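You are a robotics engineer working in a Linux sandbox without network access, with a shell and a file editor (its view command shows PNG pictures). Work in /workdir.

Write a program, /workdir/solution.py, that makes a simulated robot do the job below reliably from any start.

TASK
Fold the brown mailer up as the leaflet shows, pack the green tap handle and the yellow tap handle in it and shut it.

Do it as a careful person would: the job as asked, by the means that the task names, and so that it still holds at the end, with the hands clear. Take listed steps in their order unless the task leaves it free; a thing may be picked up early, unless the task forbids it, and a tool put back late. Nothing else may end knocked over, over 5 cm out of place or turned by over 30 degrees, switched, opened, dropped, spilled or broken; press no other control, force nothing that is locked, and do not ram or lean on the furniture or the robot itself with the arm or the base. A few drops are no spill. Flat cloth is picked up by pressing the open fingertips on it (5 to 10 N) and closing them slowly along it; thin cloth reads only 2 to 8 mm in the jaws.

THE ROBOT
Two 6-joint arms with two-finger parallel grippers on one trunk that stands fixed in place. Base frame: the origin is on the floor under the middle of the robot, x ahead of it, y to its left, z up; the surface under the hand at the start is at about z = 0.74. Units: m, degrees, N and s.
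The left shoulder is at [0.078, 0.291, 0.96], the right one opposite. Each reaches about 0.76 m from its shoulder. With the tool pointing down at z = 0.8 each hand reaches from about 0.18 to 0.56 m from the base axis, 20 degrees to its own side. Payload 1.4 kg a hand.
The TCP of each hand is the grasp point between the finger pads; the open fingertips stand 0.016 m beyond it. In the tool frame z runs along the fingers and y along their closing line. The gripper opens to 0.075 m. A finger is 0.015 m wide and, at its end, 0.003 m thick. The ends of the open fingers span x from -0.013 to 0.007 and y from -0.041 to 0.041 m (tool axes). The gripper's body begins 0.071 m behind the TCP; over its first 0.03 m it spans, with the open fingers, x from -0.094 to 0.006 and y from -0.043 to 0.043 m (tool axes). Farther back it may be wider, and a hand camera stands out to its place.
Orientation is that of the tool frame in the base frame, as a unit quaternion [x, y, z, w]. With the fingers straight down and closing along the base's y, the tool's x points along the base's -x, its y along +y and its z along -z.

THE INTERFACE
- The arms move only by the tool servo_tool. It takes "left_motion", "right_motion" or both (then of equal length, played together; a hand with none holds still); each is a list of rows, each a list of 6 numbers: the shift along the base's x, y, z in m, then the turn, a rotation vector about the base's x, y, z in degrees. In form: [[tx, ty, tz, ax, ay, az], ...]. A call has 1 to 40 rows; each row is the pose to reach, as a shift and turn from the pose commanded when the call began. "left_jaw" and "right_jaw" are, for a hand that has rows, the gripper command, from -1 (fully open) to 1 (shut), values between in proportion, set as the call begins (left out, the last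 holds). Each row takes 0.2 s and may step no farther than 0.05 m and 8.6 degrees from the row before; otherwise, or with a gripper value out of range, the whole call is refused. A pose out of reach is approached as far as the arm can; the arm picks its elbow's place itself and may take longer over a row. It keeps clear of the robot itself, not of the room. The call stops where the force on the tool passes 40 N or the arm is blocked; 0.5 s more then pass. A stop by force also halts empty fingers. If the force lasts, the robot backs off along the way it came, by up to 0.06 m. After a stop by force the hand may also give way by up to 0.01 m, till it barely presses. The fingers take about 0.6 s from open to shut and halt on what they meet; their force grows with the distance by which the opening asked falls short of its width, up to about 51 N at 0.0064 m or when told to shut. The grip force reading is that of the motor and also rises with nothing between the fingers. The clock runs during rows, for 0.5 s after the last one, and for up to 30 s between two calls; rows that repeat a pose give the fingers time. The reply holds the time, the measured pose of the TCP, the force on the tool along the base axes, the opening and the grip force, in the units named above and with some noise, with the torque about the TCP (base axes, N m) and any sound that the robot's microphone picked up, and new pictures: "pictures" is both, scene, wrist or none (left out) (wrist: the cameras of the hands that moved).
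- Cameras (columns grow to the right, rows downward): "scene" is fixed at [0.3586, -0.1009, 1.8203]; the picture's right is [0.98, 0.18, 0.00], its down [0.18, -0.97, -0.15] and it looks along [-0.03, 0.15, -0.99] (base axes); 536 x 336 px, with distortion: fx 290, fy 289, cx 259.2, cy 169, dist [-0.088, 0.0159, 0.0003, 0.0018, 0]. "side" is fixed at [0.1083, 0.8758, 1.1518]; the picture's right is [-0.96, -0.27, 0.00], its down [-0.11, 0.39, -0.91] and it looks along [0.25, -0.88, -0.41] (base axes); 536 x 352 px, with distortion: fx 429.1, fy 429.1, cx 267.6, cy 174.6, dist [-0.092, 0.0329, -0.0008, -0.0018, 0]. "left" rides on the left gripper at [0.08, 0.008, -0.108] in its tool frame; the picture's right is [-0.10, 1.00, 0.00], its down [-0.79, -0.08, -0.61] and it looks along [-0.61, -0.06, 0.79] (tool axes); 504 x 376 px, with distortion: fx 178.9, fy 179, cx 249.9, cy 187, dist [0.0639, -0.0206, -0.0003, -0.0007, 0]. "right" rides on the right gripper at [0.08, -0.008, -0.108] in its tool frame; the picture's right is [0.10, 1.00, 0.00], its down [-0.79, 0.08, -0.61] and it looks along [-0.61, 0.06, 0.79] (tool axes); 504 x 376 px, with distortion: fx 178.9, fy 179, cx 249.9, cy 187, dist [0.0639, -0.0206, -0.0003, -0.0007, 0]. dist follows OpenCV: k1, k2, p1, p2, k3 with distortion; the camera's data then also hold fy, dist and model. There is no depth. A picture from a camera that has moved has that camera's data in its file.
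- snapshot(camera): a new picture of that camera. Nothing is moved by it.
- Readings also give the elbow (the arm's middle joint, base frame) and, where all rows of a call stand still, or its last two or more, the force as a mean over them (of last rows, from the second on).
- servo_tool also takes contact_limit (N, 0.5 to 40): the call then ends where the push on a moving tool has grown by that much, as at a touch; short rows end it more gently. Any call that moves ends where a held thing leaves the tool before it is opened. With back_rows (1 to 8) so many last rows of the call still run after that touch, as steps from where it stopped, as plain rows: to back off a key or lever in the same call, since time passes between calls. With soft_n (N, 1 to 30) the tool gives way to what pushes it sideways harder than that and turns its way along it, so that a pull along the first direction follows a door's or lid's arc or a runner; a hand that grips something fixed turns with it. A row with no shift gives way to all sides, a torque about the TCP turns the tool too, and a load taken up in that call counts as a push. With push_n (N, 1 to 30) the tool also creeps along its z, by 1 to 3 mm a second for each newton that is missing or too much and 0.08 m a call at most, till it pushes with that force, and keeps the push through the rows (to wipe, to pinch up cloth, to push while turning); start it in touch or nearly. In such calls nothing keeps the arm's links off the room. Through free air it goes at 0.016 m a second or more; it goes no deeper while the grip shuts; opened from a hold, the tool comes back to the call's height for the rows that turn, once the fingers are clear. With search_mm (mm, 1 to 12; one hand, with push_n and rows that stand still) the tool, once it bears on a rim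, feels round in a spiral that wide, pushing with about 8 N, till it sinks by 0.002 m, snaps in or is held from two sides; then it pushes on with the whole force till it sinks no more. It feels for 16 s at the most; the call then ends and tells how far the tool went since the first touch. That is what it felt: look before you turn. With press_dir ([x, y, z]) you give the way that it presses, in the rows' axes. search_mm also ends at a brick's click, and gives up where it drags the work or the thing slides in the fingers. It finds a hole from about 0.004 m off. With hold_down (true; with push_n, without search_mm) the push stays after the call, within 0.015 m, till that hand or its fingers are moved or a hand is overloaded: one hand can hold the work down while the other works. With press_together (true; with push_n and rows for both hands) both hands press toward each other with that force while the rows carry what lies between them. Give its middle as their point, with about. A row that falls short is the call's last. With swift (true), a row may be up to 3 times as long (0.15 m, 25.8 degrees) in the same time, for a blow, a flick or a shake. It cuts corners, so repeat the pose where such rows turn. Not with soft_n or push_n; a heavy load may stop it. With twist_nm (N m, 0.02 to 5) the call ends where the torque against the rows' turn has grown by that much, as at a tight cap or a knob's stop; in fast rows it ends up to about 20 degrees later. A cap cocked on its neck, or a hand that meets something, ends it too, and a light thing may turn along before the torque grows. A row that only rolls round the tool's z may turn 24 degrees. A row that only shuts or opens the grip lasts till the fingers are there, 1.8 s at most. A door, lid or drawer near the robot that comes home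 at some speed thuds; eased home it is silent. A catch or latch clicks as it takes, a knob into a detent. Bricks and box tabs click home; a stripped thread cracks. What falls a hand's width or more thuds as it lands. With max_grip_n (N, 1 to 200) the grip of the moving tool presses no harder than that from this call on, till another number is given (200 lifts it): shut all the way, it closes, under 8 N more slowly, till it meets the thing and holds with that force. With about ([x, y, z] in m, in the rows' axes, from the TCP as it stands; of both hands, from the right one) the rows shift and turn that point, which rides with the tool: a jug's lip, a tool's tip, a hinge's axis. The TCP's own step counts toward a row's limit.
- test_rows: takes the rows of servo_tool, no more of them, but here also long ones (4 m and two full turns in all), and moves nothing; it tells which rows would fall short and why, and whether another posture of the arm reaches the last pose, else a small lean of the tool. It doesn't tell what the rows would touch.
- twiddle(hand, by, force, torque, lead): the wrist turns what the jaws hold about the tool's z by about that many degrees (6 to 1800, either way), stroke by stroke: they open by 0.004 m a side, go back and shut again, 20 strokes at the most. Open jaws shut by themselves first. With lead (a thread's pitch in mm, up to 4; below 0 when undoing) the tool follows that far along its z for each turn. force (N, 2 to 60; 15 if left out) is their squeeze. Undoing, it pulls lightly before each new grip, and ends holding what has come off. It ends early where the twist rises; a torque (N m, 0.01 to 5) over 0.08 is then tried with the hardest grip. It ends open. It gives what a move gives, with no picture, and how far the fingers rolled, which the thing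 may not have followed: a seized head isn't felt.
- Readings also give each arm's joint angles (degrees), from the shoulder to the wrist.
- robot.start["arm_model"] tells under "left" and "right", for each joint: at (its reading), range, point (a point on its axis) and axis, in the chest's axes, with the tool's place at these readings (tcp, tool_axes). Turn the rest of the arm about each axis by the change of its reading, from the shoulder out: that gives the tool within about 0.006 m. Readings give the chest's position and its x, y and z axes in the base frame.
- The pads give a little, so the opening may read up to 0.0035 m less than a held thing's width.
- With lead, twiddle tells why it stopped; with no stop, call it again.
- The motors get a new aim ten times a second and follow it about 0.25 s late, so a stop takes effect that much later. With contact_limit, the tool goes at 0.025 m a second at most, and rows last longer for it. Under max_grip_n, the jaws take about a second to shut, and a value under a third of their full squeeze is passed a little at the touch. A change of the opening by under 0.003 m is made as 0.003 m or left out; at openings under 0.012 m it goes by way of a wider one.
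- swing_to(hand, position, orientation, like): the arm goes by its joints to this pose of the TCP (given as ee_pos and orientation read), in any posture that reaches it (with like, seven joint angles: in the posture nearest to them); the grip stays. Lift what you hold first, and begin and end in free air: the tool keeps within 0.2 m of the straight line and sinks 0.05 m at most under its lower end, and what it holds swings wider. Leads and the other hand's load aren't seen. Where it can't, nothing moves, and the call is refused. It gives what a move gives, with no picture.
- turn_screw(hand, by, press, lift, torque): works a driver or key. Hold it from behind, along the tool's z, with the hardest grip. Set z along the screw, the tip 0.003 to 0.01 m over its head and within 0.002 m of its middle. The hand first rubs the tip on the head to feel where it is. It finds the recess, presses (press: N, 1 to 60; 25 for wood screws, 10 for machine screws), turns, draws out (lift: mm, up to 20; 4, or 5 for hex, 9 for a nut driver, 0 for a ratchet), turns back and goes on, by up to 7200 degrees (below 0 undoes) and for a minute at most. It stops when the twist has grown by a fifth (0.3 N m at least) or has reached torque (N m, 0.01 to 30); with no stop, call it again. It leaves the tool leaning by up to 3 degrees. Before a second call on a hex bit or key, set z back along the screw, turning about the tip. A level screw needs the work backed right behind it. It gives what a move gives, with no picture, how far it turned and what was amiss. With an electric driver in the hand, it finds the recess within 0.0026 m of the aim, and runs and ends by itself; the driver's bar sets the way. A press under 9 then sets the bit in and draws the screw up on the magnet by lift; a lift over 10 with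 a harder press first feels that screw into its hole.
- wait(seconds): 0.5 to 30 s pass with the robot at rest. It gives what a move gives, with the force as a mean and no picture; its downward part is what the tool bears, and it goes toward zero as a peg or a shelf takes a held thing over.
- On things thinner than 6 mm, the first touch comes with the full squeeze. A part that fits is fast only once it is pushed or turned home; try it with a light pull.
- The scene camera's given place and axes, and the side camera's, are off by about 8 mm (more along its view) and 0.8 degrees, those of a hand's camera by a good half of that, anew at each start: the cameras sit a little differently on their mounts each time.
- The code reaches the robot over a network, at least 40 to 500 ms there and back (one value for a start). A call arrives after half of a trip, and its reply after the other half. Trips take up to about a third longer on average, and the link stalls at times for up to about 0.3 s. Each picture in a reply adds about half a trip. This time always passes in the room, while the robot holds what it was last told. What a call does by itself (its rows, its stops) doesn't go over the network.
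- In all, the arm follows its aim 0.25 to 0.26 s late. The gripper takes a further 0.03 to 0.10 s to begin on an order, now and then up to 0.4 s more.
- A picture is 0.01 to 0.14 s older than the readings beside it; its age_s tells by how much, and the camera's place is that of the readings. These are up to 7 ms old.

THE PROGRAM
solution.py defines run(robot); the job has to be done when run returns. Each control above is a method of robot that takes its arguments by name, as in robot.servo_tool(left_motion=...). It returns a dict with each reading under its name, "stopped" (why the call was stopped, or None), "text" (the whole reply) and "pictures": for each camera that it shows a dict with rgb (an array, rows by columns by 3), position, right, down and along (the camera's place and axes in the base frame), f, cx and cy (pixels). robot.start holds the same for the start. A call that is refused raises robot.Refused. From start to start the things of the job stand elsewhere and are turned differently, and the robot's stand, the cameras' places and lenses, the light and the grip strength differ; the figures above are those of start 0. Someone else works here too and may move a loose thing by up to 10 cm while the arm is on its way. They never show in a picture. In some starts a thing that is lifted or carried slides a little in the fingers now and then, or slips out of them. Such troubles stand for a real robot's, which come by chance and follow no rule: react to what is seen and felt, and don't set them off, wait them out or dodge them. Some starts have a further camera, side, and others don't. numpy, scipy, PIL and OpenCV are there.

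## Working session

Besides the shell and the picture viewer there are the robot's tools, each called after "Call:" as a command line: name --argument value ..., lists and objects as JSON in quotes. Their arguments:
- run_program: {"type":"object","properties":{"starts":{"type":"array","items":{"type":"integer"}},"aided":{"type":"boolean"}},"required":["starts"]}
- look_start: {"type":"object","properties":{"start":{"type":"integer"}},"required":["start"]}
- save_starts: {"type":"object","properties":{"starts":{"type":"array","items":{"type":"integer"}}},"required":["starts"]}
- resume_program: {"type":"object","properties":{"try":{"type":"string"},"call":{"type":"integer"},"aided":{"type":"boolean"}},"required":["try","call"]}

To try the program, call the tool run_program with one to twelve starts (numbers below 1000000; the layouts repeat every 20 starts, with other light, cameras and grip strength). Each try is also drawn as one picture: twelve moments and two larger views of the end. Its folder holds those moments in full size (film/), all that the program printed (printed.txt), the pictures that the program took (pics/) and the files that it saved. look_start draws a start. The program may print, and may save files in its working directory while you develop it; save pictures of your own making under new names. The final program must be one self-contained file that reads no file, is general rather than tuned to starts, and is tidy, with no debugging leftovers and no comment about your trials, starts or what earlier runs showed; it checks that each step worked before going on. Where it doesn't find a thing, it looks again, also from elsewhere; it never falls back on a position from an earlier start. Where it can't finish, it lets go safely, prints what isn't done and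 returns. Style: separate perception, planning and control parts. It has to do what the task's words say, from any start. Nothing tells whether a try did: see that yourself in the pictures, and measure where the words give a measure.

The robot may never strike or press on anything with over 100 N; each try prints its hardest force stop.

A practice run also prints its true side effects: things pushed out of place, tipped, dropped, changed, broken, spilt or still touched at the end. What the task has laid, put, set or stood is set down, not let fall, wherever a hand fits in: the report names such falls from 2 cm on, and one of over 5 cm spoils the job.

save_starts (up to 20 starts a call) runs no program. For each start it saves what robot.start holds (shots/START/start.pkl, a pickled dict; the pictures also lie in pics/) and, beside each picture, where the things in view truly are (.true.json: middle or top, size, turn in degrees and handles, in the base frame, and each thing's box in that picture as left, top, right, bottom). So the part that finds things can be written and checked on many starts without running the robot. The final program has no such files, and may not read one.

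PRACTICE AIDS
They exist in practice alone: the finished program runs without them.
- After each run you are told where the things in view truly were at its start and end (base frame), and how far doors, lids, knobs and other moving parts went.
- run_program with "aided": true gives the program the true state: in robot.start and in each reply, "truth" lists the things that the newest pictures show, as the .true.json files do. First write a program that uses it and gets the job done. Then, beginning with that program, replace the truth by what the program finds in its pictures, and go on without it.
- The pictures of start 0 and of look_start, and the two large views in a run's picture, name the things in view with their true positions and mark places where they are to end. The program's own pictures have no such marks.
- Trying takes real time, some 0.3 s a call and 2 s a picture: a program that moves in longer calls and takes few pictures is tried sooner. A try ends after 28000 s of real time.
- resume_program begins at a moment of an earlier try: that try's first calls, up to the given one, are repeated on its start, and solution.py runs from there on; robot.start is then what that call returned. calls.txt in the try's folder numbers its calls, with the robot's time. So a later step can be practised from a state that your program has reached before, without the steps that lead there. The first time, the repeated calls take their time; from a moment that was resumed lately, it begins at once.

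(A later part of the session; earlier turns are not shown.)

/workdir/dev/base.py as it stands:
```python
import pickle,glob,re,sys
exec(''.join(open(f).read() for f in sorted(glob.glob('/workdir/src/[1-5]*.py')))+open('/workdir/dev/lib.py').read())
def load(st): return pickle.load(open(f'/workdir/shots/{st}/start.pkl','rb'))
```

```bash
cd /workdir && ls -la . src dev && cat src/10_geometry.py src/40_planning.py src/50_control.py && cat mk.sh dev/lib.py
```

```text
.:
total 84
drwxr-xr-x  9 agent agent  4096 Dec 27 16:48 .
drwxr-xr-x 22 root  root   4096 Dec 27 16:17 ..
drwxr-xr-x  2 agent agent  4096 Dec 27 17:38 dev
-rwxr-xr-x  1 agent agent   174 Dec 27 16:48 mk.sh
drwxr-xr-x  2 agent agent  4096 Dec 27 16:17 pics
drwxr-xr-x 26 agent agent  4096 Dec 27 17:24 runs
drwxr-xr-x 22 agent agent  4096 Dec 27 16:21 shots
-rw-r--r--  1 agent agent 37281 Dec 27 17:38 solution.py
drwxr-xr-x  2 agent agent  4096 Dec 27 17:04 src
drwxr-xr-x  3 agent agent  4096 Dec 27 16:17 start0
-rw-r--r--  1 agent agent  1231 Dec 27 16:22 tab.py
drwxr-xr-x  2 agent agent  4096 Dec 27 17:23 v

dev:
total 956
drwxr-xr-x 2 agent agent   4096 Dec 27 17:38 .
drwxr-xr-x 9 agent agent   4096 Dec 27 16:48 ..
-rw-r--r-- 1 agent agent   1130 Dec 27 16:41 a1.py
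-rw-r--r-- 1 agent agent   2107 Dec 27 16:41 a2.py
-rw-r--r-- 1 agent agent   1152 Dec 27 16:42 a3.py
-rw-r--r-- 1 agent agent    873 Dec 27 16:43 a4.py
-rw-r--r-- 1 agent agent   1472 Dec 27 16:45 a5.py
-rw-r--r-- 1 agent agent    484 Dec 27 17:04 a6.py
-rw-r--r-- 1 agent agent   1186 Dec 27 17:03 a7.py
-rw-r--r-- 1 agent agent    222 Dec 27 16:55 base.py
-rw-r--r-- 1 agent agent 848845 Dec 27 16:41 cal4.pkl
-rw-r--r-- 1 agent agent   1048 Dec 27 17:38 cal_0.3145_0.1058_178.900.pkl
-rw-r--r-- 1 agent agent   1048 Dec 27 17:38 cal_0.3406_0.2032_178.900.pkl
-rw-r--r-- 1 agent agent   2137 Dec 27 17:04 dry.py
-rw-r--r-- 1 agent agent    651 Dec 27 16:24 e1.py
-rw-r--r-- 1 agent agent   2550 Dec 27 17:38 e10.py
-rw-r--r-- 1 agent agent   1553 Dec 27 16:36 e2.py
-rw-r--r-- 1 agent agent    479 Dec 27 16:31 e3.py
-rw-r--r-- 1 agent agent   1601 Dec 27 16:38 e4.py
-rw-r--r-- 1 agent agent    841 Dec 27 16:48 e5.py
-rw-r--r-- 1 agent agent   2583 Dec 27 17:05 e6.py
-rw-r--r-- 1 agent agent   1651 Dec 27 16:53 e7.py
-rw-r--r-- 1 agent agent    778 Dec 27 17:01 e8.py
-rw-r--r-- 1 agent agent   2634 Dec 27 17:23 e9.py
-rw-r--r-- 1 agent agent   2827 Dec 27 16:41 fit0.py
-rw-r--r-- 1 agent agent   1488 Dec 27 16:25 grid.py
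-rw-r--r-- 1 agent agent   1187 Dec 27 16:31 kin0.py
-rw-r--r-- 1 agent agent   3930 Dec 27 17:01 lib.py
-rw-r--r-- 1 agent agent   3146 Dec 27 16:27 lib0.py
-rw-r--r-- 1 agent agent   3616 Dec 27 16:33 rect.py
-rw-r--r-- 1 agent agent    806 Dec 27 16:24 sheet.py
-rw-r--r-- 1 agent agent    620 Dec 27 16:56 top.py

src:
total 52
drwxr-xr-x 2 agent agent 4096 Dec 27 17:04 .
drwxr-xr-x 9 agent agent 4096 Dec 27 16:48 ..
-rw-r--r-- 1 agent agent 5740 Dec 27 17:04 10_geometry.py
-rw-r--r-- 1 agent agent 5627 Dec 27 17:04 20_kinematics.py
-rw-r--r-- 1 agent agent 8590 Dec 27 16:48 30_perception.py
-rw-r--r-- 1 agent agent 1336 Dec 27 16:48 35_calibration.py
-rw-r--r-- 1 agent agent 1722 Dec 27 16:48 40_planning.py
-rw-r--r-- 1 agent agent 7786 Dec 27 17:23 50_control.py
from functools import lru_cache

import cv2
import numpy as np
from scipy.ndimage import gaussian_filter1d, map_coordinates
from scipy.optimize import least_squares
from scipy.spatial import cKDTree


class Trouble(Exception):
    """A step cannot be done or did not work."""


# ======================================================================================
# Geometry: lengths in mm, angles in degrees, poses as 4 x 4 matrices
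# ======================================================================================

HANDS = ("left", "right")
SIDE = {"left": 1, "right": -1}
OTHER = {"left": "right", "right": "left"}
TABLE_Z = 740.0


def sin(angle):
    return np.sin(np.radians(angle))


def cos(angle):
    return np.cos(np.radians(angle))


def wrap(angle):
    return (angle + 180.0) % 360.0 - 180.0


def unit(v):
    v = np.asarray(v, float)
    return v / (np.linalg.norm(v, axis=-1, keepdims=True) + 1e-12)


def rotation(vector):
    """Rotation matrix of a rotation vector."""
    return cv2.Rodrigues(np.radians(np.asarray(vector, float)))[0]


def rotation_vector(matrix):
    m = matrix[:3, :3]
    v = np.array([m[2, 1] - m[1, 2], m[0, 2] - m[2, 0], m[1, 0] - m[0, 1]]) / 2
    s, c = np.linalg.norm(v), (np.trace(m) - 1) / 2
    if c < -0.99:
        return np.degrees(cv2.Rodrigues(np.ascontiguousarray(m))[0].ravel())
    return np.degrees(v * (np.arctan2(s, c) / s if s > 1e-9 else 1.0))


def pose(matrix=None, position=(0, 0, 0)):
    t = np.eye(4)
    if matrix is not None:
        t[:3, :3] = matrix
    t[:3, 3] = position
    return t


def planar(x, y, yaw, z=TABLE_Z):
    return pose(rotation([0, 0, yaw]), (x, y, z))


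def yaw_of(t):
    return np.degrees(np.arctan2(t[1, 0], t[0, 0]))


def turn_about(point, vector):
    r = rotation(vector)
    return pose(r, point - r @ point)


def inverse(t):
    return pose(t[:3, :3].T, -t[:3, :3].T @ t[:3, 3])


def carry(t, points):
    return np.asarray(points, float) @ t[:3, :3].T + t[:3, 3]


def axes(z, x):
    """Tool axes with the fingers along z and the flat side of the fingers toward x."""
    z = unit(z)
    x = unit(np.asarray(x, float) - z * np.dot(x, z))
    return np.stack([x, np.cross(z, x), z], axis=1)


# ======================================================================================
# The mailer. Its frame: origin on the table under the middle of the floor panel,
# x toward the lid, y along the long side, z up.
# ======================================================================================

CARD = 3.0
FRONT_X, BACK_X, LID_X, TUCK_X, BLANK_END = -51.5, 51.5, 112.6, 212.2, 266.5
EAR_Y, WING_Y, OUTER_Y, TOP_Y, INNER_Y, RIM_Y = 99.9, 91.9, 103.3, 164.3, 171.1, 230.0
FRONT_EDGE = -113.0
CUT, FOLD = True, False


def mailer_panels():
    """name: (parent, point on the crease, axis of the crease, outline), parents first."""
    def whole(half, closing):
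        back = [(x, -y, half[i - 1][2] if i else closing) for i, (x, y, _) in enumerate(half)]
        return half + back[::-1]

    panels = {
        "floor": (None, None, None, whole([(FRONT_X, OUTER_Y, FOLD), (BACK_X, OUTER_Y, FOLD)], FOLD)),
        "front": ("floor", (FRONT_X, 0), (0, 1), whole(
            [(-102.5, 2, CUT), (-104, 5.5, CUT), (-107.5, 9.3, CUT), (FRONT_EDGE, 11, CUT),
             (FRONT_EDGE, EAR_Y, FOLD), (FRONT_X, EAR_Y, FOLD)], CUT)),
        "back": ("floor", (BACK_X, 0), (0, -1), whole([(BACK_X, EAR_Y, FOLD), (LID_X, EAR_Y, FOLD)], FOLD)),
        "lid": ("back", (LID_X, 0), (0, -1), whole([(LID_X, WING_Y, FOLD), (TUCK_X, WING_Y, FOLD)], FOLD)),
        "tuck": ("lid", (TUCK_X, 0), (0, -1), whole(
            [(TUCK_X, 88.5, CUT), (248, 88.5, CUT), (256, 85, CUT), (263, 78, CUT), (BLANK_END, 68, CUT)], FOLD)),
    }
    sided = {
        "front ear": ("front", EAR_Y, [(-111.5, EAR_Y, CUT), (-111, 123, CUT), (-96, 146, CUT), (-58, 146, CUT),
                                       (-55, 143, CUT), (-55, EAR_Y, FOLD)]),
        "back ear": ("back", EAR_Y, [(55, EAR_Y, CUT), (55, 143, CUT), (58, 146, CUT), (95, 146, CUT),
                                     (109.5, 124, CUT), (110.5, EAR_Y, FOLD)]),
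        "wing": ("lid", WING_Y, [(115, WING_Y, CUT), (116, 101, CUT), (120, 112, CUT), (127, 122, CUT),
                                 (137, 131, CUT), (147, 138, CUT), (157, 144, CUT), (187, 144, CUT),
                                 (205.5, WING_Y, FOLD)]),
        "outer": ("floor", OUTER_Y, [(-52.5, OUTER_Y, CUT), (-52.5, TOP_Y, FOLD), (52.5, TOP_Y, CUT),
                                     (52.5, OUTER_Y, FOLD)]),
        "top": ("outer", TOP_Y, [(-48.5, TOP_Y, CUT), (-48.3, INNER_Y, FOLD), (48.3, INNER_Y, CUT),
                                 (48.5, TOP_Y, FOLD)]),
        "inner": ("top", INNER_Y, [(-48.3, INNER_Y, CUT), (-46, RIM_Y, CUT), (-10, RIM_Y, CUT), (-9, 233.5, CUT),
                                   (9, 233.5, CUT), (10, RIM_Y, CUT), (46, RIM_Y, CUT), (48.3, INNER_Y, FOLD)]),
    }
    for hand, s in SIDE.items():
        for name, (parent, y, outline) in sided.items():
            parent = parent if parent in panels else f"{hand} {parent}"
            panels[f"{hand} {name}"] = (parent, (0, s * y), (s, 0), [(u, s * v, cut) for u, v, cut in outline])
    return panels


PANELS = mailer_panels()


def panel_poses(folds):
    """Where each panel is in the mailer's frame, as a move from its place in the flat blank."""
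    poses = {}
    for name, (parent, point, axis, _) in PANELS.items():
        if parent is None:
            poses[name] = np.eye(4)
        else:
            poses[name] = poses[parent] @ turn_about(np.array([*point, CARD / 2]),
                                                     np.array([*axis, 0.0]) * folds.get(name, 0.0))
    return poses


# ======================================================================================
# Planning
# ======================================================================================

TIP = np.array([0.0, 0.0, TIP_Z])


class Step:
    """A pose of the tool, and the force with which the fingertips are to push there."""

    def __init__(self, tool, push=(0, 0, 0)):
        self.pose = tool
        self.push = np.asarray(push, float)


def placed(matrix, position, point=TIP):
    """The pose of a tool with these axes that has one of its points at a position."""
    return pose(matrix, np.asarray(position, float) - matrix @ point)


def shifted(t, shift):
    return pose(None, shift) @ t


def row_count(a, b, speed, spin, point=TIP):
    shift = np.linalg.norm(carry(b, point) - carry(a, point))
    turn = np.linalg.norm(rotation_vector(b[:3, :3] @ a[:3, :3].T))
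    return max(1, int(np.ceil(max(shift / speed, turn / spin) - 1e-6)))


def subdivide(start, path, speed, spin):
    """The path in steps of one row, with the fingertips on straight lines."""
    steps = []
    for end in path:
        end = end if isinstance(end, Step) else Step(end)
        count = max(row_count(start.pose, end.pose, speed, spin),
                    int(np.ceil(np.linalg.norm(end.push - start.push) / 3 - 1e-6)))
        a, b = carry(start.pose, TIP), carry(end.pose, TIP)
        turn = rotation_vector(end.pose[:3, :3] @ start.pose[:3, :3].T)
        for share in np.arange(1, count + 1) / count:
            steps.append(Step(placed(rotation(turn * share) @ start.pose[:3, :3], a + (b - a) * share),
                              start.push + (end.push - start.push) * share))
        start = end
    return steps


# ======================================================================================
# Control
# ======================================================================================

FRICTION_LAG = np.array([0.35, 1.2, 0.9, 0.8, 0.9, 0.8])
JOINT_STIFFNESS = np.array([70.0, 70.0, 70.0, 20.0, 20.0, 10.0]) * 1000
ROW_SHIFT, ROW_TURN, MOST_ROWS = 48.0, 8.3, 40


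def read_pose(reply, hand):
    x, y, z, w = unit(reply[f"{hand}_orientation"])
    v = np.array([x, y, z])
    matrix = (w * w - v @ v) * np.eye(3) + 2 * np.outer(v, v) + 2 * w * np.cross(np.eye(3), v)
    return pose(matrix, np.array(reply[f"{hand}_ee_pos"]) * 1000)


class Arm:
    """One arm: its readings, its errors as far as they are known, and what it was last told."""

    def __init__(self, name, start):
        self.name = name
        chest = pose(np.array(start["chest axes"]).T, np.array(start["chest position"]) * 1000)
        self.chain = Chain(start["arm_model"][name], chest)
        self.offsets = np.zeros(6)
        self.mount = self.given_mount = inverse(read_pose(start, name)) @ View(name, start["pictures"][name]).given
        self.lags = np.array([FRICTION_LAG, FRICTION_LAG])
        self.read(start)
        self.give_in()

    def read(self, reply):
        coarse = np.array(reply[f"{self.name}_joint angles"])[JOINTS]
        fine = self.chain.solve(read_pose(reply, self.name), coarse)
        self.q = coarse if fine is None or np.abs(fine - coarse).max() > 1 else fine
        self.opening = reply[f"{self.name}_gripper_width"] * 1000
        self.force = np.array(reply[f"{self.name}_wrist_force"])

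    def give_in(self):
        """The robot has taken the measured pose as its command."""
        self.aim, self.goal, self.push = self.q.copy(), self.q.copy(), np.zeros(3)

    @property
    def pose(self):
        return self.chain.forward(self.q + self.offsets)

    @property
    def target(self):
        return self.chain.forward(self.goal + self.offsets)

    @property
    def miss(self):
        """From where the fingertips are to where they are meant to be."""
        return carry(self.target, TIP) - carry(self.pose, TIP)

    def trace(self, steps):
        """Joint readings that put the true tool at each step's pose."""
        goals, q = [], self.goal + self.offsets
        for step in steps:
            q = self.chain.solve(step.pose, q)
            if q is None or self.chain.margin(q - self.offsets) < 1.5:
                raise Trouble(f"the {self.name} arm cannot reach a pose that it needs")
            goals.append(q - self.offsets)
        return np.array(goals)

    def bend(self, q, push):
        """How far the soft joints must be commanded beyond their place to push with this force."""
        return np.degrees(self.chain.jacobian(q, TIP)[1][:3].T @ push / JOINT_STIFFNESS)

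    def lead(self, goals, steps, linger):
        """Commands for the rows: ahead of the goal by the friction's lag while a joint moves."""
        aims, bend = [], self.bend(self.goal, self.push)
        was = self.goal if np.any(self.push) else self.q
        for goal, step in zip(goals, steps):
            more = self.bend(goal, step.push) - bend
            bend = bend + more
            way = np.clip((goal - was) / 0.04 + np.clip(more / 0.1, -1, 1), -1, 1)
            aims.append(goal + bend + way * np.where(way > 0, *self.lags))
            was = goal
        aims += [aims[-1]] * linger + [was + bend]
        limits = self.chain.limits
        return np.clip(aims, limits[:, 0] + 0.3, limits[:, 1] - 0.3), way

    def learn(self, way):
        """After a move through free air, what is left of each joint's error is a lag misjudged."""
        for j in np.flatnonzero(np.abs(way) == 1):
            row = 0 if way[j] > 0 else 1
            self.lags[row, j] += 0.5 * np.clip((self.goal[j] - self.q[j]) * way[j], -0.4, 0.4)


class Rig:
    """Both arms and the cameras."""

    def __init__(self, robot):
        self.robot = robot
        self.reply = robot.start
        self.arms = {hand: Arm(hand, robot.start) for hand in HANDS}

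    def call(self, control, **arguments):
        self.reply = getattr(self.robot, control)(**arguments)
        for arm in self.arms.values():
            arm.read(self.reply)
        return self.reply

    def look(self, camera):
        self.shot = self.robot.snapshot(camera=camera)
        view = View(camera, self.shot["pictures"][camera])
        if camera in self.arms:
            arm = self.arms[camera]
            view.joints = arm.chain.solve(view.given @ inverse(arm.given_mount), arm.q)
            view.opening, view.pose = arm.opening, arm.chain.forward(view.joints + arm.offsets) @ arm.mount
        return view

    def move(self, paths, speed=30.0, spin=6.0, jaws=None, linger=1, free=False, **options):
        """Takes the hands along their paths of steps together; speed and spin are for one row."""
        steps = {hand: subdivide(Step(self.arms[hand].target, self.arms[hand].push), path, speed, spin)
                 for hand, path in paths.items()}
        count = max(map(len, steps.values()))
        aims, goals, ways = {}, {}, {}
        for hand, own in steps.items():
            arm = self.arms[hand]
            goals[hand] = arm.trace(own)
            aims[hand], ways[hand] = arm.lead(goals[hand], own, linger + count - len(own))
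        for hand, opening in (jaws or {}).items():
            options[f"{hand}_jaw"] = float(np.clip(1 - 2 * opening / JAW_SPAN, -1, 1))
        self.play(aims, options)
        for hand, own in steps.items():
            arm = self.arms[hand]
            arm.goal, arm.push = goals[hand][-1], own[-1].push
            if free:
                arm.learn(ways[hand])

    def play(self, aims, options):
        rows = [{hand: self.arms[hand].aim for hand in aims}]
        for i in range(len(next(iter(aims.values())))):
            last = rows[-1]
            parts = max(row_count(*map(self.arms[hand].chain.forward, (last[hand], aims[hand][i])),
                                  ROW_SHIFT, ROW_TURN, (0, 0, 0)) for hand in aims)
            rows += [{hand: last[hand] + (aims[hand][i] - last[hand]) * (k + 1) / parts for hand in aims}
                     for k in range(parts)]
        for first in range(1, len(rows), MOST_ROWS):
            chunk = rows[first:first + MOST_ROWS]
            for hand in aims:
                arm = self.arms[hand]
                origin = arm.chain.forward(arm.aim)
                options[f"{hand}_motion"] = [
                    [*(t[:3, 3] - origin[:3, 3]) / 1000, *rotation_vector(t[:3, :3] @ origin[:3, :3].T)]
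                    for t in (arm.chain.forward(row[hand]) for row in chunk)]
                arm.aim = chunk[-1][hand]
            reply = self.call("servo_tool", **options)
            if reply["stopped"] or "out of reach" in reply["text"]:
                print([l for l in reply["text"].split("\n") if "reach" in l])
                for hand in aims:
                    self.arms[hand].give_in()
                raise Trouble(f"a move ended early: {reply['stopped'] or 'out of reach'}")

    def settle(self, *hands, within=0.7):
        """Nudges hands that are in free air until they are where they are meant to be."""
        for _ in range(3):
            off = [hand for hand in hands if np.linalg.norm(self.arms[hand].miss) > within]
            if not off:
                return
            self.move({hand: [Step(self.arms[hand].target)] for hand in off}, linger=2, free=True)

    def grip(self, hand, opening, **options):
        """Opens or shuts the fingers while the arm holds still."""
        self.call("servo_tool", **{f"{hand}_motion": [[0.0] * 6] * 2,
                                   f"{hand}_jaw": float(np.clip(1 - 2 * opening / JAW_SPAN, -1, 1))}, **options)


#!/bin/bash
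cd /workdir; cat src/[1-5]*.py dev/lib.py "$@" > solution.py; cp runs/*/cal_*.pkl dev/ 2>/dev/null; python3 -c "import ast;ast.parse(open('solution.py').read())"
import pickle, os, time
np.set_printoptions(precision=2,suppress=True,linewidth=200)
def truth(r):
    return {t['name'].replace('brown mailer ',''):t for t in r.get('truth',[])}
AB={'back wall':'B','front wall':'F','lid':'lid','tuck flap':'tuck'}
for s_,S_ in(('left','L'),('right','R')):
    AB.update({s_+' back ear':S_+'be',s_+' front ear':S_+'fe',s_+' outer wall':S_+'o',s_+' wall top':S_+'t',s_+' inner wall':S_+'i',s_+' lid wing':S_+'w'})
def angles(r):
    T=truth(r); m=T.get('brown mailer')
    s=' '.join(f"{AB[k]}={T[k]['now']:.0f}" for k in AB if k in T and abs(T[k]['now'])>0.6)
    return s+(f" M={np.round(np.array(m['centre'])*1000,1).tolist()},{m['yaw']+90:.1f},t{m['tilt']}" if m else '')
def true_frame(r):
    m=truth(r)['brown mailer']; return planar(m['centre'][0]*1000,m['centre'][1]*1000,m['yaw']+90)
DOWN=np.diag([-1.,1,-1])
def Rx(a): return rotation([a,0,0])
def Ry(a): return rotation([0,a,0])
def Rz(a): return rotation([0,0,a])
def show(rig,label,cam='side'):
    rig.look(cam)
    print(label,'|',angles(rig.shot),'|',' '.join(f"{h[0]}:miss{np.round(a.miss,1).tolist()} F{np.round(a.force).astype(int).tolist()}" for h,a in rig.arms.items()))
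def start_key(robot):
    return '%.4f_%.4f'%tuple(robot.start['left_ee_pos'][:2])+'_%.3f'%robot.start['pictures']['left']['f']
def dev_calibrate(rig,robot,n=10):
    M=true_frame(robot.start); f='/workdir/dev/cal_%s.pkl'%start_key(robot)
    home={h:M@placed(DOWN,[-30,SIDE[h]*330,130]) for h in HANDS}
    rig.move({h:[home[h]] for h in HANDS},free=True)
    if os.path.exists(f):
        off,mounts,place,lags=pickle.load(open(f,'rb'))
    else:
        rng=np.random.default_rng(1); S=[];fing={}
        for h,s in SIDE.items():
            arm=rig.arms[h];V=[]
            while len(V)<n:
                R=rotation(np.r_[rng.uniform(-35,35,2),0])@Rz(s*rng.uniform(-120,20))@DOWN
                t=M@placed(R,[rng.uniform(250,450)-M[0,3],s*rng.uniform(-10,170),rng.uniform(50,130)])
                cam,heel=carry(t,[[80,0,-108],[-95,0,-50]])
                if min(cam[2],heel[2])<790 or cam[0]<200: continue
                try:
                    g=arm.trace(subdivide(Step(arm.target),[t],30,6)+subdivide(Step(t),[home[h]],30,6))
                    if min(arm.chain.margin(q) for q in g)<5: continue
                except Trouble: continue
                rig.move({h:[t]},free=True); print(h,'miss',arm.miss,arm.goal-arm.q)
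                v=rig.look(h);V.append(v);seen,w,cnt=align_blank(v,inverse(v.pose)@M)
                if cnt>60: S.append((h,v.joints,seen,w))
            fing[h]=find_fingers(V,arm.mount); print(h,'lags',arm.lags,'fingers',fing[h])
            rig.move({h:[home[h]]},free=True)
        off,mounts,place,mis=calibrate(rig.arms,S,fing,M); print(off,mis,'place',(inverse(M)@place)[:3,3],yaw_of(inverse(M)@place))
        for h in HANDS: print(h,(mounts[h]-rig.arms[h].mount)[:3,3])
        lags={h:rig.arms[h].lags for h in HANDS}
        pickle.dump((off,mounts,place,lags),open('cal_%s.pkl'%start_key(robot),'wb'))
    for h in HANDS: a=rig.arms[h];a.offsets=off[h];a.mount=mounts[h];a.lags=lags[h]
    return place
def overlay(v,M,name,folds={},scale=2):
    im=cv2.resize(np.uint8(v.rgb[...,::-1]),None,fx=scale,fy=scale,interpolation=cv2.INTER_CUBIC)
    for k,t in panel_poses(folds).items():
        c=np.array([[*p[:2],CARD] for p in PANELS[k][3]]);c=np.vstack([c,c[:1]])
        pts=np.vstack([np.linspace(a,b,max(2,int(np.linalg.norm(a-b)/3))) for a,b in zip(c,c[1:])])
        w=carry(M@t,pts);w=w[carry(inverse(v.pose),w)[:,2]>20]
        for p in (v.project(w)+0.5)*scale-0.5: cv2.circle(im,(int(round(p[0])),int(round(p[1]))),0,(255,255,0))
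    cv2.imwrite(name+'.png',im)
def seen_tip(rig,h,M,pt=TIP,name=None):
    v=rig.look(h);seen,w,n=align_blank(v,inverse(v.pose)@M)
    if name: overlay(v,M,name)
    return carry(inverse(seen)@inverse(rig.arms[h].mount),pt),carry(inverse(M)@rig.arms[h].pose,pt),n
```

```bash
cd /workdir && cat src/20_kinematics.py && cat dev/e9.py dev/e10.py dev/dry.py
```

```text
# ======================================================================================
# Kinematics
# ======================================================================================

JOINTS = [0, 1, 3, 4, 5, 6]
TIP_Z = 16.0
JAW_SPAN = 75.0


class Chain:
    """An arm's kinematics, from the model that the robot gives of itself."""

    def __init__(self, model, chest):
        self.rest = np.array(model["at"])[JOINTS]
        self.limits = np.array(model["range"])[JOINTS]
        self.points = carry(chest, np.array(model["point"])[JOINTS] * 1000)
        self.axes = unit(np.array(model["axis"])[JOINTS]) @ chest[:3, :3].T
        x, _, z = model["tool_axes"]
        self.tool = chest @ pose(axes(z, x), np.array(model["tcp"]) * 1000)

    def joints(self, q):
        """The tool's pose, and a point on each joint's axis and that axis."""
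        r, t = np.eye(3), np.zeros(3)
        points, directions = np.empty((6, 3)), np.empty((6, 3))
        for i in range(6):
            points[i], directions[i] = r @ self.points[i] + t, r @ self.axes[i]
            r = r @ rotation(self.axes[i] * (q[i] - self.rest[i]))
            t = points[i] - r @ self.points[i]
        return pose(r, t) @ self.tool, points, directions

    def forward(self, q):
        return self.joints(q)[0]

    def jacobian(self, q, point=(0, 0, 0)):
        """Shift (mm) of a point of the tool and turn (radians) for a radian of each joint."""
        tool, points, directions = self.joints(q)
        return tool, np.vstack([np.cross(directions, carry(tool, point) - points).T, directions.T])

    def solve(self, target, seed):
        """Joint angles near the seed that give this pose, or None."""
        q = np.array(seed, float)
        weight = np.array([1, 1, 1, 200, 200, 200.0])
        for _ in range(40):
            tool, jacobian = self.jacobian(q)
            error = weight * np.r_[target[:3, 3] - tool[:3, 3],
                                   np.radians(rotation_vector(target[:3, :3] @ tool[:3, :3].T))]
            if np.abs(error).max() < 0.01:
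                return q
            a = jacobian * weight[:, None]
            step = np.degrees(np.linalg.solve(a.T @ a + np.eye(6), a.T @ error))
            q += step * min(1.0, 20.0 / np.abs(step).max())
        return None

    def margin(self, q):
        """Degrees that are left to the nearest joint limit."""
        return min((q - self.limits[:, 0]).min(), (self.limits[:, 1] - q).min())


def box_points(low, high, spacing=10.0):
    """Points on the faces of a box."""
    ticks = [np.linspace(a, b, max(2, int(round((b - a) / spacing)) + 1)) for a, b in zip(low, high)]
    grid = np.stack(np.meshgrid(*ticks), axis=-1).reshape(-1, 3)
    return grid[((grid == low) | (grid == high)).any(axis=1)]


def finger_points(opening):
    """Points on both fingers, in the tool's frame."""
    profile = np.array([(16, -4, 2.3), (0, -19, 4.9), (-10, -29, 6.8), (-30, -50, 14), (-40, -68, 18.5),
                        (-50, -94, 23), (-58, -94, 24)])
    points = []
    for z in np.r_[np.arange(16, -10, -3.0), np.arange(-10, -59, -6.0)]:
        heel, thick = (np.interp(-z, -profile[:, 0], profile[:, k]) for k in (1, 2))
        for x in np.linspace(heel, 7, int((7 - heel) / (3 if z > -10 else 7)) + 2):
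            points += [(x, s * (opening / 2 + t), z) for s in (1, -1) for t in (0, thick)]
    return np.array(points)


@lru_cache
def hand_cloud(opening):
    """Points on the gripper with its motors and camera, in the tool's frame."""
    angles, heights = np.meshgrid(np.arange(0, 360, 20), np.arange(-190, -85, 10))
    motors = np.stack([-44 + 30 * cos(angles), 30 * sin(angles), heights], axis=-1).reshape(-1, 3)
    return np.vstack([finger_points(opening), box_points((-94, -43, -88), (6, 43, -58)), motors,
                      box_points((-10, -12, -122), (70, 12, -106)), box_points((68, -20, -122), (94, 20, -95))])


def link_balls(chain, q):
    """Middles and radii of balls that cover the arm's links and wrist motors."""
    _, points, directions = chain.joints(q)
    middles = [*np.linspace(points[1], points[2], 8), *np.linspace(points[2], points[3], 10),
               points[3] + 15 * directions[3], points[3] - 15 * directions[3],
               *(points[4] + reach * directions[4] for reach in (-40, -15, 10, 32))]
    return np.array(middles), np.array([45.0] * 8 + [40.0] * 12 + [38.0] * 4)


class Shape:
    """What an arm fills of the room at some joint angles."""

    def __init__(self, chain, q, opening):
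        self.hand = carry(chain.forward(q), hand_cloud(int(round(opening / 5)) * 5))
        self.middles, self.radii = link_balls(chain, q)

    def gap(self, other):
        tree = cKDTree(other.hand)
        return min(tree.query(self.hand, distance_upper_bound=60)[0].min(),
                   (tree.query(self.middles)[0] - self.radii).min(),
                   (cKDTree(self.hand).query(other.middles)[0] - other.radii).min(),
                   (np.linalg.norm(self.middles[:, None] - other.middles, axis=2)
                    - self.radii[:, None] - other.radii).min())

    def gap_to(self, distance):
        """The gap to a thing, given the function for the distance of points from it."""
        return min(distance(self.hand).min(), (distance(self.middles[8:]) - self.radii[8:]).min())


def trunk_distance(points):
    """Distance from the space that the robot keeps free before its trunk."""
    beyond = np.stack([points[:, 0] - 165.0, points[:, 2] - 915.0, np.abs(points[:, 1]) - 450.0], axis=1)
    return np.linalg.norm(np.maximum(beyond, 0), axis=1) + np.minimum(beyond.max(axis=1), 0)


def run(robot):
    rig=Rig(robot); M=dev_calibrate(rig,robot)
    def W(F): return M[:3,:3]@np.array(F,float)
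    def trial(h,fb,F,jaw,tilt0,stepwise,more):
        s=SIDE[h];o=OTHER[h];A=rig.arms[h];e=1 if fb=='back' else -1
        OH=axes([0,s*sin(40),-cos(40)],[0,-s,0])
        rig.move({o:[M@placed(OH,[e*60,0,70]),M@placed(OH,[e*60,0,12])]},free=True,jaws={o:75}); rig.settle(o)
        rig.move({o:[M@placed(OH,[e*60,0,4]),Step(M@placed(OH,[e*60,0,4]),[0,0,-15])]},speed=3)
        O=axes([0,0,-1],[-1,0,0]); lead=np.array([1.5,s*(37.5 if jaw else -2.3),16])
        def P(v,z,F=(0,0,0),tilt=tilt0): return Step(M@placed(Rx(-s*tilt)@O,[e*76,s*v,z],lead),W(np.array(F)*[1,s,1]))
        def where(): return carry(inverse(M)@A.pose,lead).round(1)
        def ear(label):
            rig.look(h); a=truth(rig.shot).get(f'{h} {fb} ear',{'now':-99})['now']; print(f'{label}={a:.0f}',where(),end='; '); return a+30*hasattr(rig,'dry')
        print('\n',h,fb,F,jaw,tilt0)
        rig.move({h:[P(170,70),P(152,12)]},free=True,jaws={h:jaw}); rig.settle(h)
        rig.move({h:[P(152,0),P(152,0,(0,0,-2))]},speed=3); z0=where()[2]
        def arc(t): return P(99.9+43*cos(t),z0+45*sin(t),(0,-F*(1-t/100),0))
        rig.move({h:[P(141,z0,(0,-2,-2)),P(143,z0,(0,-F,-3))]},speed=3); ear('pushed')
        if stepwise:
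            for t in range(4,41,4): rig.move({h:[arc(t)]},speed=6); ear(f'a{t}')
        else: rig.move({h:[arc(t) for t in range(4,41,4)]},speed=2); ear('arc')
        w=where(); rig.move({h:[P(s*w[1]+3,w[2]+2),P(s*w[1]+15,w[2]+10)]},speed=8); now=ear('rel')
        if more and now>7:
            lead=np.array([1.5,-s*2.3,16]); rig.move({h:[P(175,60,tilt=50)]},jaws={h:0})
            def push(t): return P(99.9+32*cos(t)+1.5*sin(t),max(z0+2,1.5+32*sin(t)-1.5*cos(t)),tilt=50)
            for goal in more:
                t0=max(now-25,0)
                rig.move({h:[P(165,30,tilt=50),P(160,max(z0+2,32*sin(t0)),tilt=50)]},speed=10); rig.settle(h)
                rig.move({h:[push(t0)]},speed=3)
                rig.move({h:[push(t) for t in np.linspace(t0,goal,10)]},speed=6); ear(f'push{goal}')
                rig.move({h:[push(t) for t in np.linspace(goal,max(goal-50,10),6)]},speed=10)
                now=ear('rel')
            rig.call('wait',seconds=15); ear('waited')
        rig.move({h:[P(170,80),M@placed(DOWN,[-30,s*330,130])],o:[M@placed(OH,[e*60,0,4]),M@placed(OH,[e*60,0,80]),M@placed(DOWN,[-30,-s*330,130])]})
    trial('left','front',10,75,8,0,(50,90,130))
    trial('right','front',10,75,20,0,(70,110,150))
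    trial('left','back',7,75,20,0,(90,120))
    trial('right','back',10,75,8,0,(140,))
def run(robot):
    rig=Rig(robot); M=dev_calibrate(rig,robot); L,R=rig.arms['left'],rig.arms['right']
    def W(F): return M[:3,:3]@np.array(F,float)
    def see(label,h='right'):
        rig.look(h); print(label,angles(rig.shot),where(),rig.arms[h].force.round()); return truth(rig.shot).get('front wall',{'now':-99})['now']+30*hasattr(rig,'dry')
    OH=axes([0,-sin(42),-cos(42)],[0,1,0])
    def hold(u,v):
        rig.move({'left':[M@placed(OH,[u,v,50]),M@placed(OH,[u,v,12])]},free=True,jaws={'left':75}); rig.settle('left')
        rig.move({'left':[M@placed(OH,[u,v,4]),Step(M@placed(OH,[u,v,4]),[0,0,-20])]},speed=3)
    def unhold(): t=L.target; rig.move({'left':[t,shifted(t,[0,0,40])]},speed=15)
    hold(8,5)
    O=axes([0,0,-1],[0,-1,0]); sg=-np.sign((O.T@[1,0,0])[1]); lead=np.array([5,37.5*sg,16]); V=-75
    def P(u,z,F=(0,0,0),tilt=7,lean=8): return Step(M@placed(Ry(-tilt)@Rx(lean)@O,[u,V,z],lead),W(F))
    def where(): return carry(inverse(M)@R.pose,lead).round(1)
    rig.move({'right':[P(-135,70),P(-119,12)]},free=True,jaws={'right':75}); rig.settle('right')
    rig.move({'right':[P(-119,0),P(-119,0,(0,0,-2))]},speed=3); z0=where()[2]
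    rig.move({'right':[P(-107,z0,(2,0,-2)),P(-110,z0,(10,0,-3))]},speed=3); see('pushed')
    def arc(t): return P(-51.5-58.5*cos(t),z0+60*sin(t),(10*(1-t/100),0,0))
    rig.move({'right':[arc(t) for t in range(4,41,4)]},speed=2); see('arc')
    w=where(); rig.move({'right':[P(w[0]-3,w[2]+2),P(w[0]-20,w[2]+10)]},speed=8); now=see('rel')
    if now<7: return
    lead=np.array([5,-2.3*sg,16])
    def push(t): return P(-51.5-48*cos(t)-1.5*sin(t),max(z0+3,1.5+48*sin(t)-1.5*cos(t)),tilt=np.interp(t,[0,90,170],[45,20,0]),lean=np.interp(t,[0,90],[8,30]))
    rig.move({'right':[P(-140,50,tilt=45),P(-125,z0+3,tilt=45)]},jaws={'right':0},speed=15); rig.settle('right')
    rig.move({'right':[push(0)]},speed=3)
    rig.move({'right':[push(t) for t in np.linspace(0,60,10)]},speed=6); see('push60')
    rig.move({'right':[push(t) for t in np.linspace(60,10,5)]},speed=10); see('  rel')
    unhold(); hold(65,5); last=10
    for goal,wait,F in((100,0,0),(100,20,0),(140,0,0),(170,0,0),(178,0,10),(178,20,20)):
        rig.move({'right':[push(t) for t in np.linspace(last,goal,12)]+[Step(push(goal).pose,[0,0,-F])]},speed=6)
        if wait: rig.call('wait',seconds=wait)
        see(f'push{goal},{wait},{F}'); last=0.58*(goal-12)-25
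        rig.move({'right':[push(t) for t in np.linspace(goal,last,8)]},speed=10); see('  rel')
    rig.call('wait',seconds=20); see('waited'); rig.look('side')
"""usage: dry.py start file...  : runs run(robot) kinematically and reports tight spots"""
import sys,json,traceback
from base import *
import base
st=int(sys.argv[1]);S=load(st)
T=[]
for f in glob.glob(f'/workdir/shots/{st}/pics/*.true.json'):
    t=json.load(open(f));T+=t if isinstance(t,list) else t['things']
S['truth']=T
class Fake:
    start=S
    class Refused(Exception):pass
G=base.__dict__
class Dry(Rig):
    dry=True;shot=S
    def call(s,*a,**k): return s.reply
    def look(s,c): s.shot=S;return None
    def play(s,aims,options): s.aims=aims
    def grip(s,h,o,**k): s.arms[h].opening=o
    def move(s,paths,speed=30.,spin=6.,jaws=None,**k):
        for h,o in (jaws or {}).items(): s.arms[h].opening=o
        Q={h:s.arms[h].trace(subdivide(Step(s.arms[h].target,s.arms[h].push),p,speed,spin)) for h,p in paths.items()}
        n=max(map(len,Q.values()));gap=tr=low=mg=999
        Rig.move(s,paths,speed,spin,jaws,**{**k,'free':False})
        for i in range(n):
            q={h:Q[h][min(i,len(Q[h])-1)] if h in Q else s.arms[h].goal for h in HANDS}
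            sh={h:Shape(a.chain,q[h]+a.offsets,a.opening) for h,a in s.arms.items()}
            gap=min(gap,sh['left'].gap(sh['right']))
            for h in Q:
                a=s.arms[h];tr=min(tr,sh[h].gap_to(trunk_distance),Shape(a.chain,s.aims[h][i],a.opening).gap_to(trunk_distance));mg=min(mg,a.chain.margin(s.aims[h][i]))
                c=hand_cloud(int(round(a.opening/5))*5);low=min(low,sh[h].hand[c[:,2]<-30,2].min()-TABLE_Z)
        for h in Q: a=s.arms[h];a.q=a.goal.copy();a.aim=s.aims[h][-1]
        if gap<12 or tr<5 or low<10 or mg<5 or os.environ.get('ALL'):
            fr=[f for f in traceback.extract_stack() if f.filename in sys.argv[2:]]
            print('line',[f.lineno for f in fr],list(Q),f'arms {gap:.0f} trunk {tr:.0f} low {low:.0f} joint {mg:.0f}')
RigOrig=Rig
G['Rig']=Dry
G['show']=lambda *a,**k:None
def fake_cal(rig,robot,n=0):
    M=true_frame(S);rig.move({h:[M@placed(DOWN,[-30,SIDE[h]*330,130])] for h in HANDS});return M
G['dev_calibrate']=fake_cal
for f in sys.argv[2:]: exec(compile(open(f).read(),f,'exec'),G)
G['run'](Fake)
```

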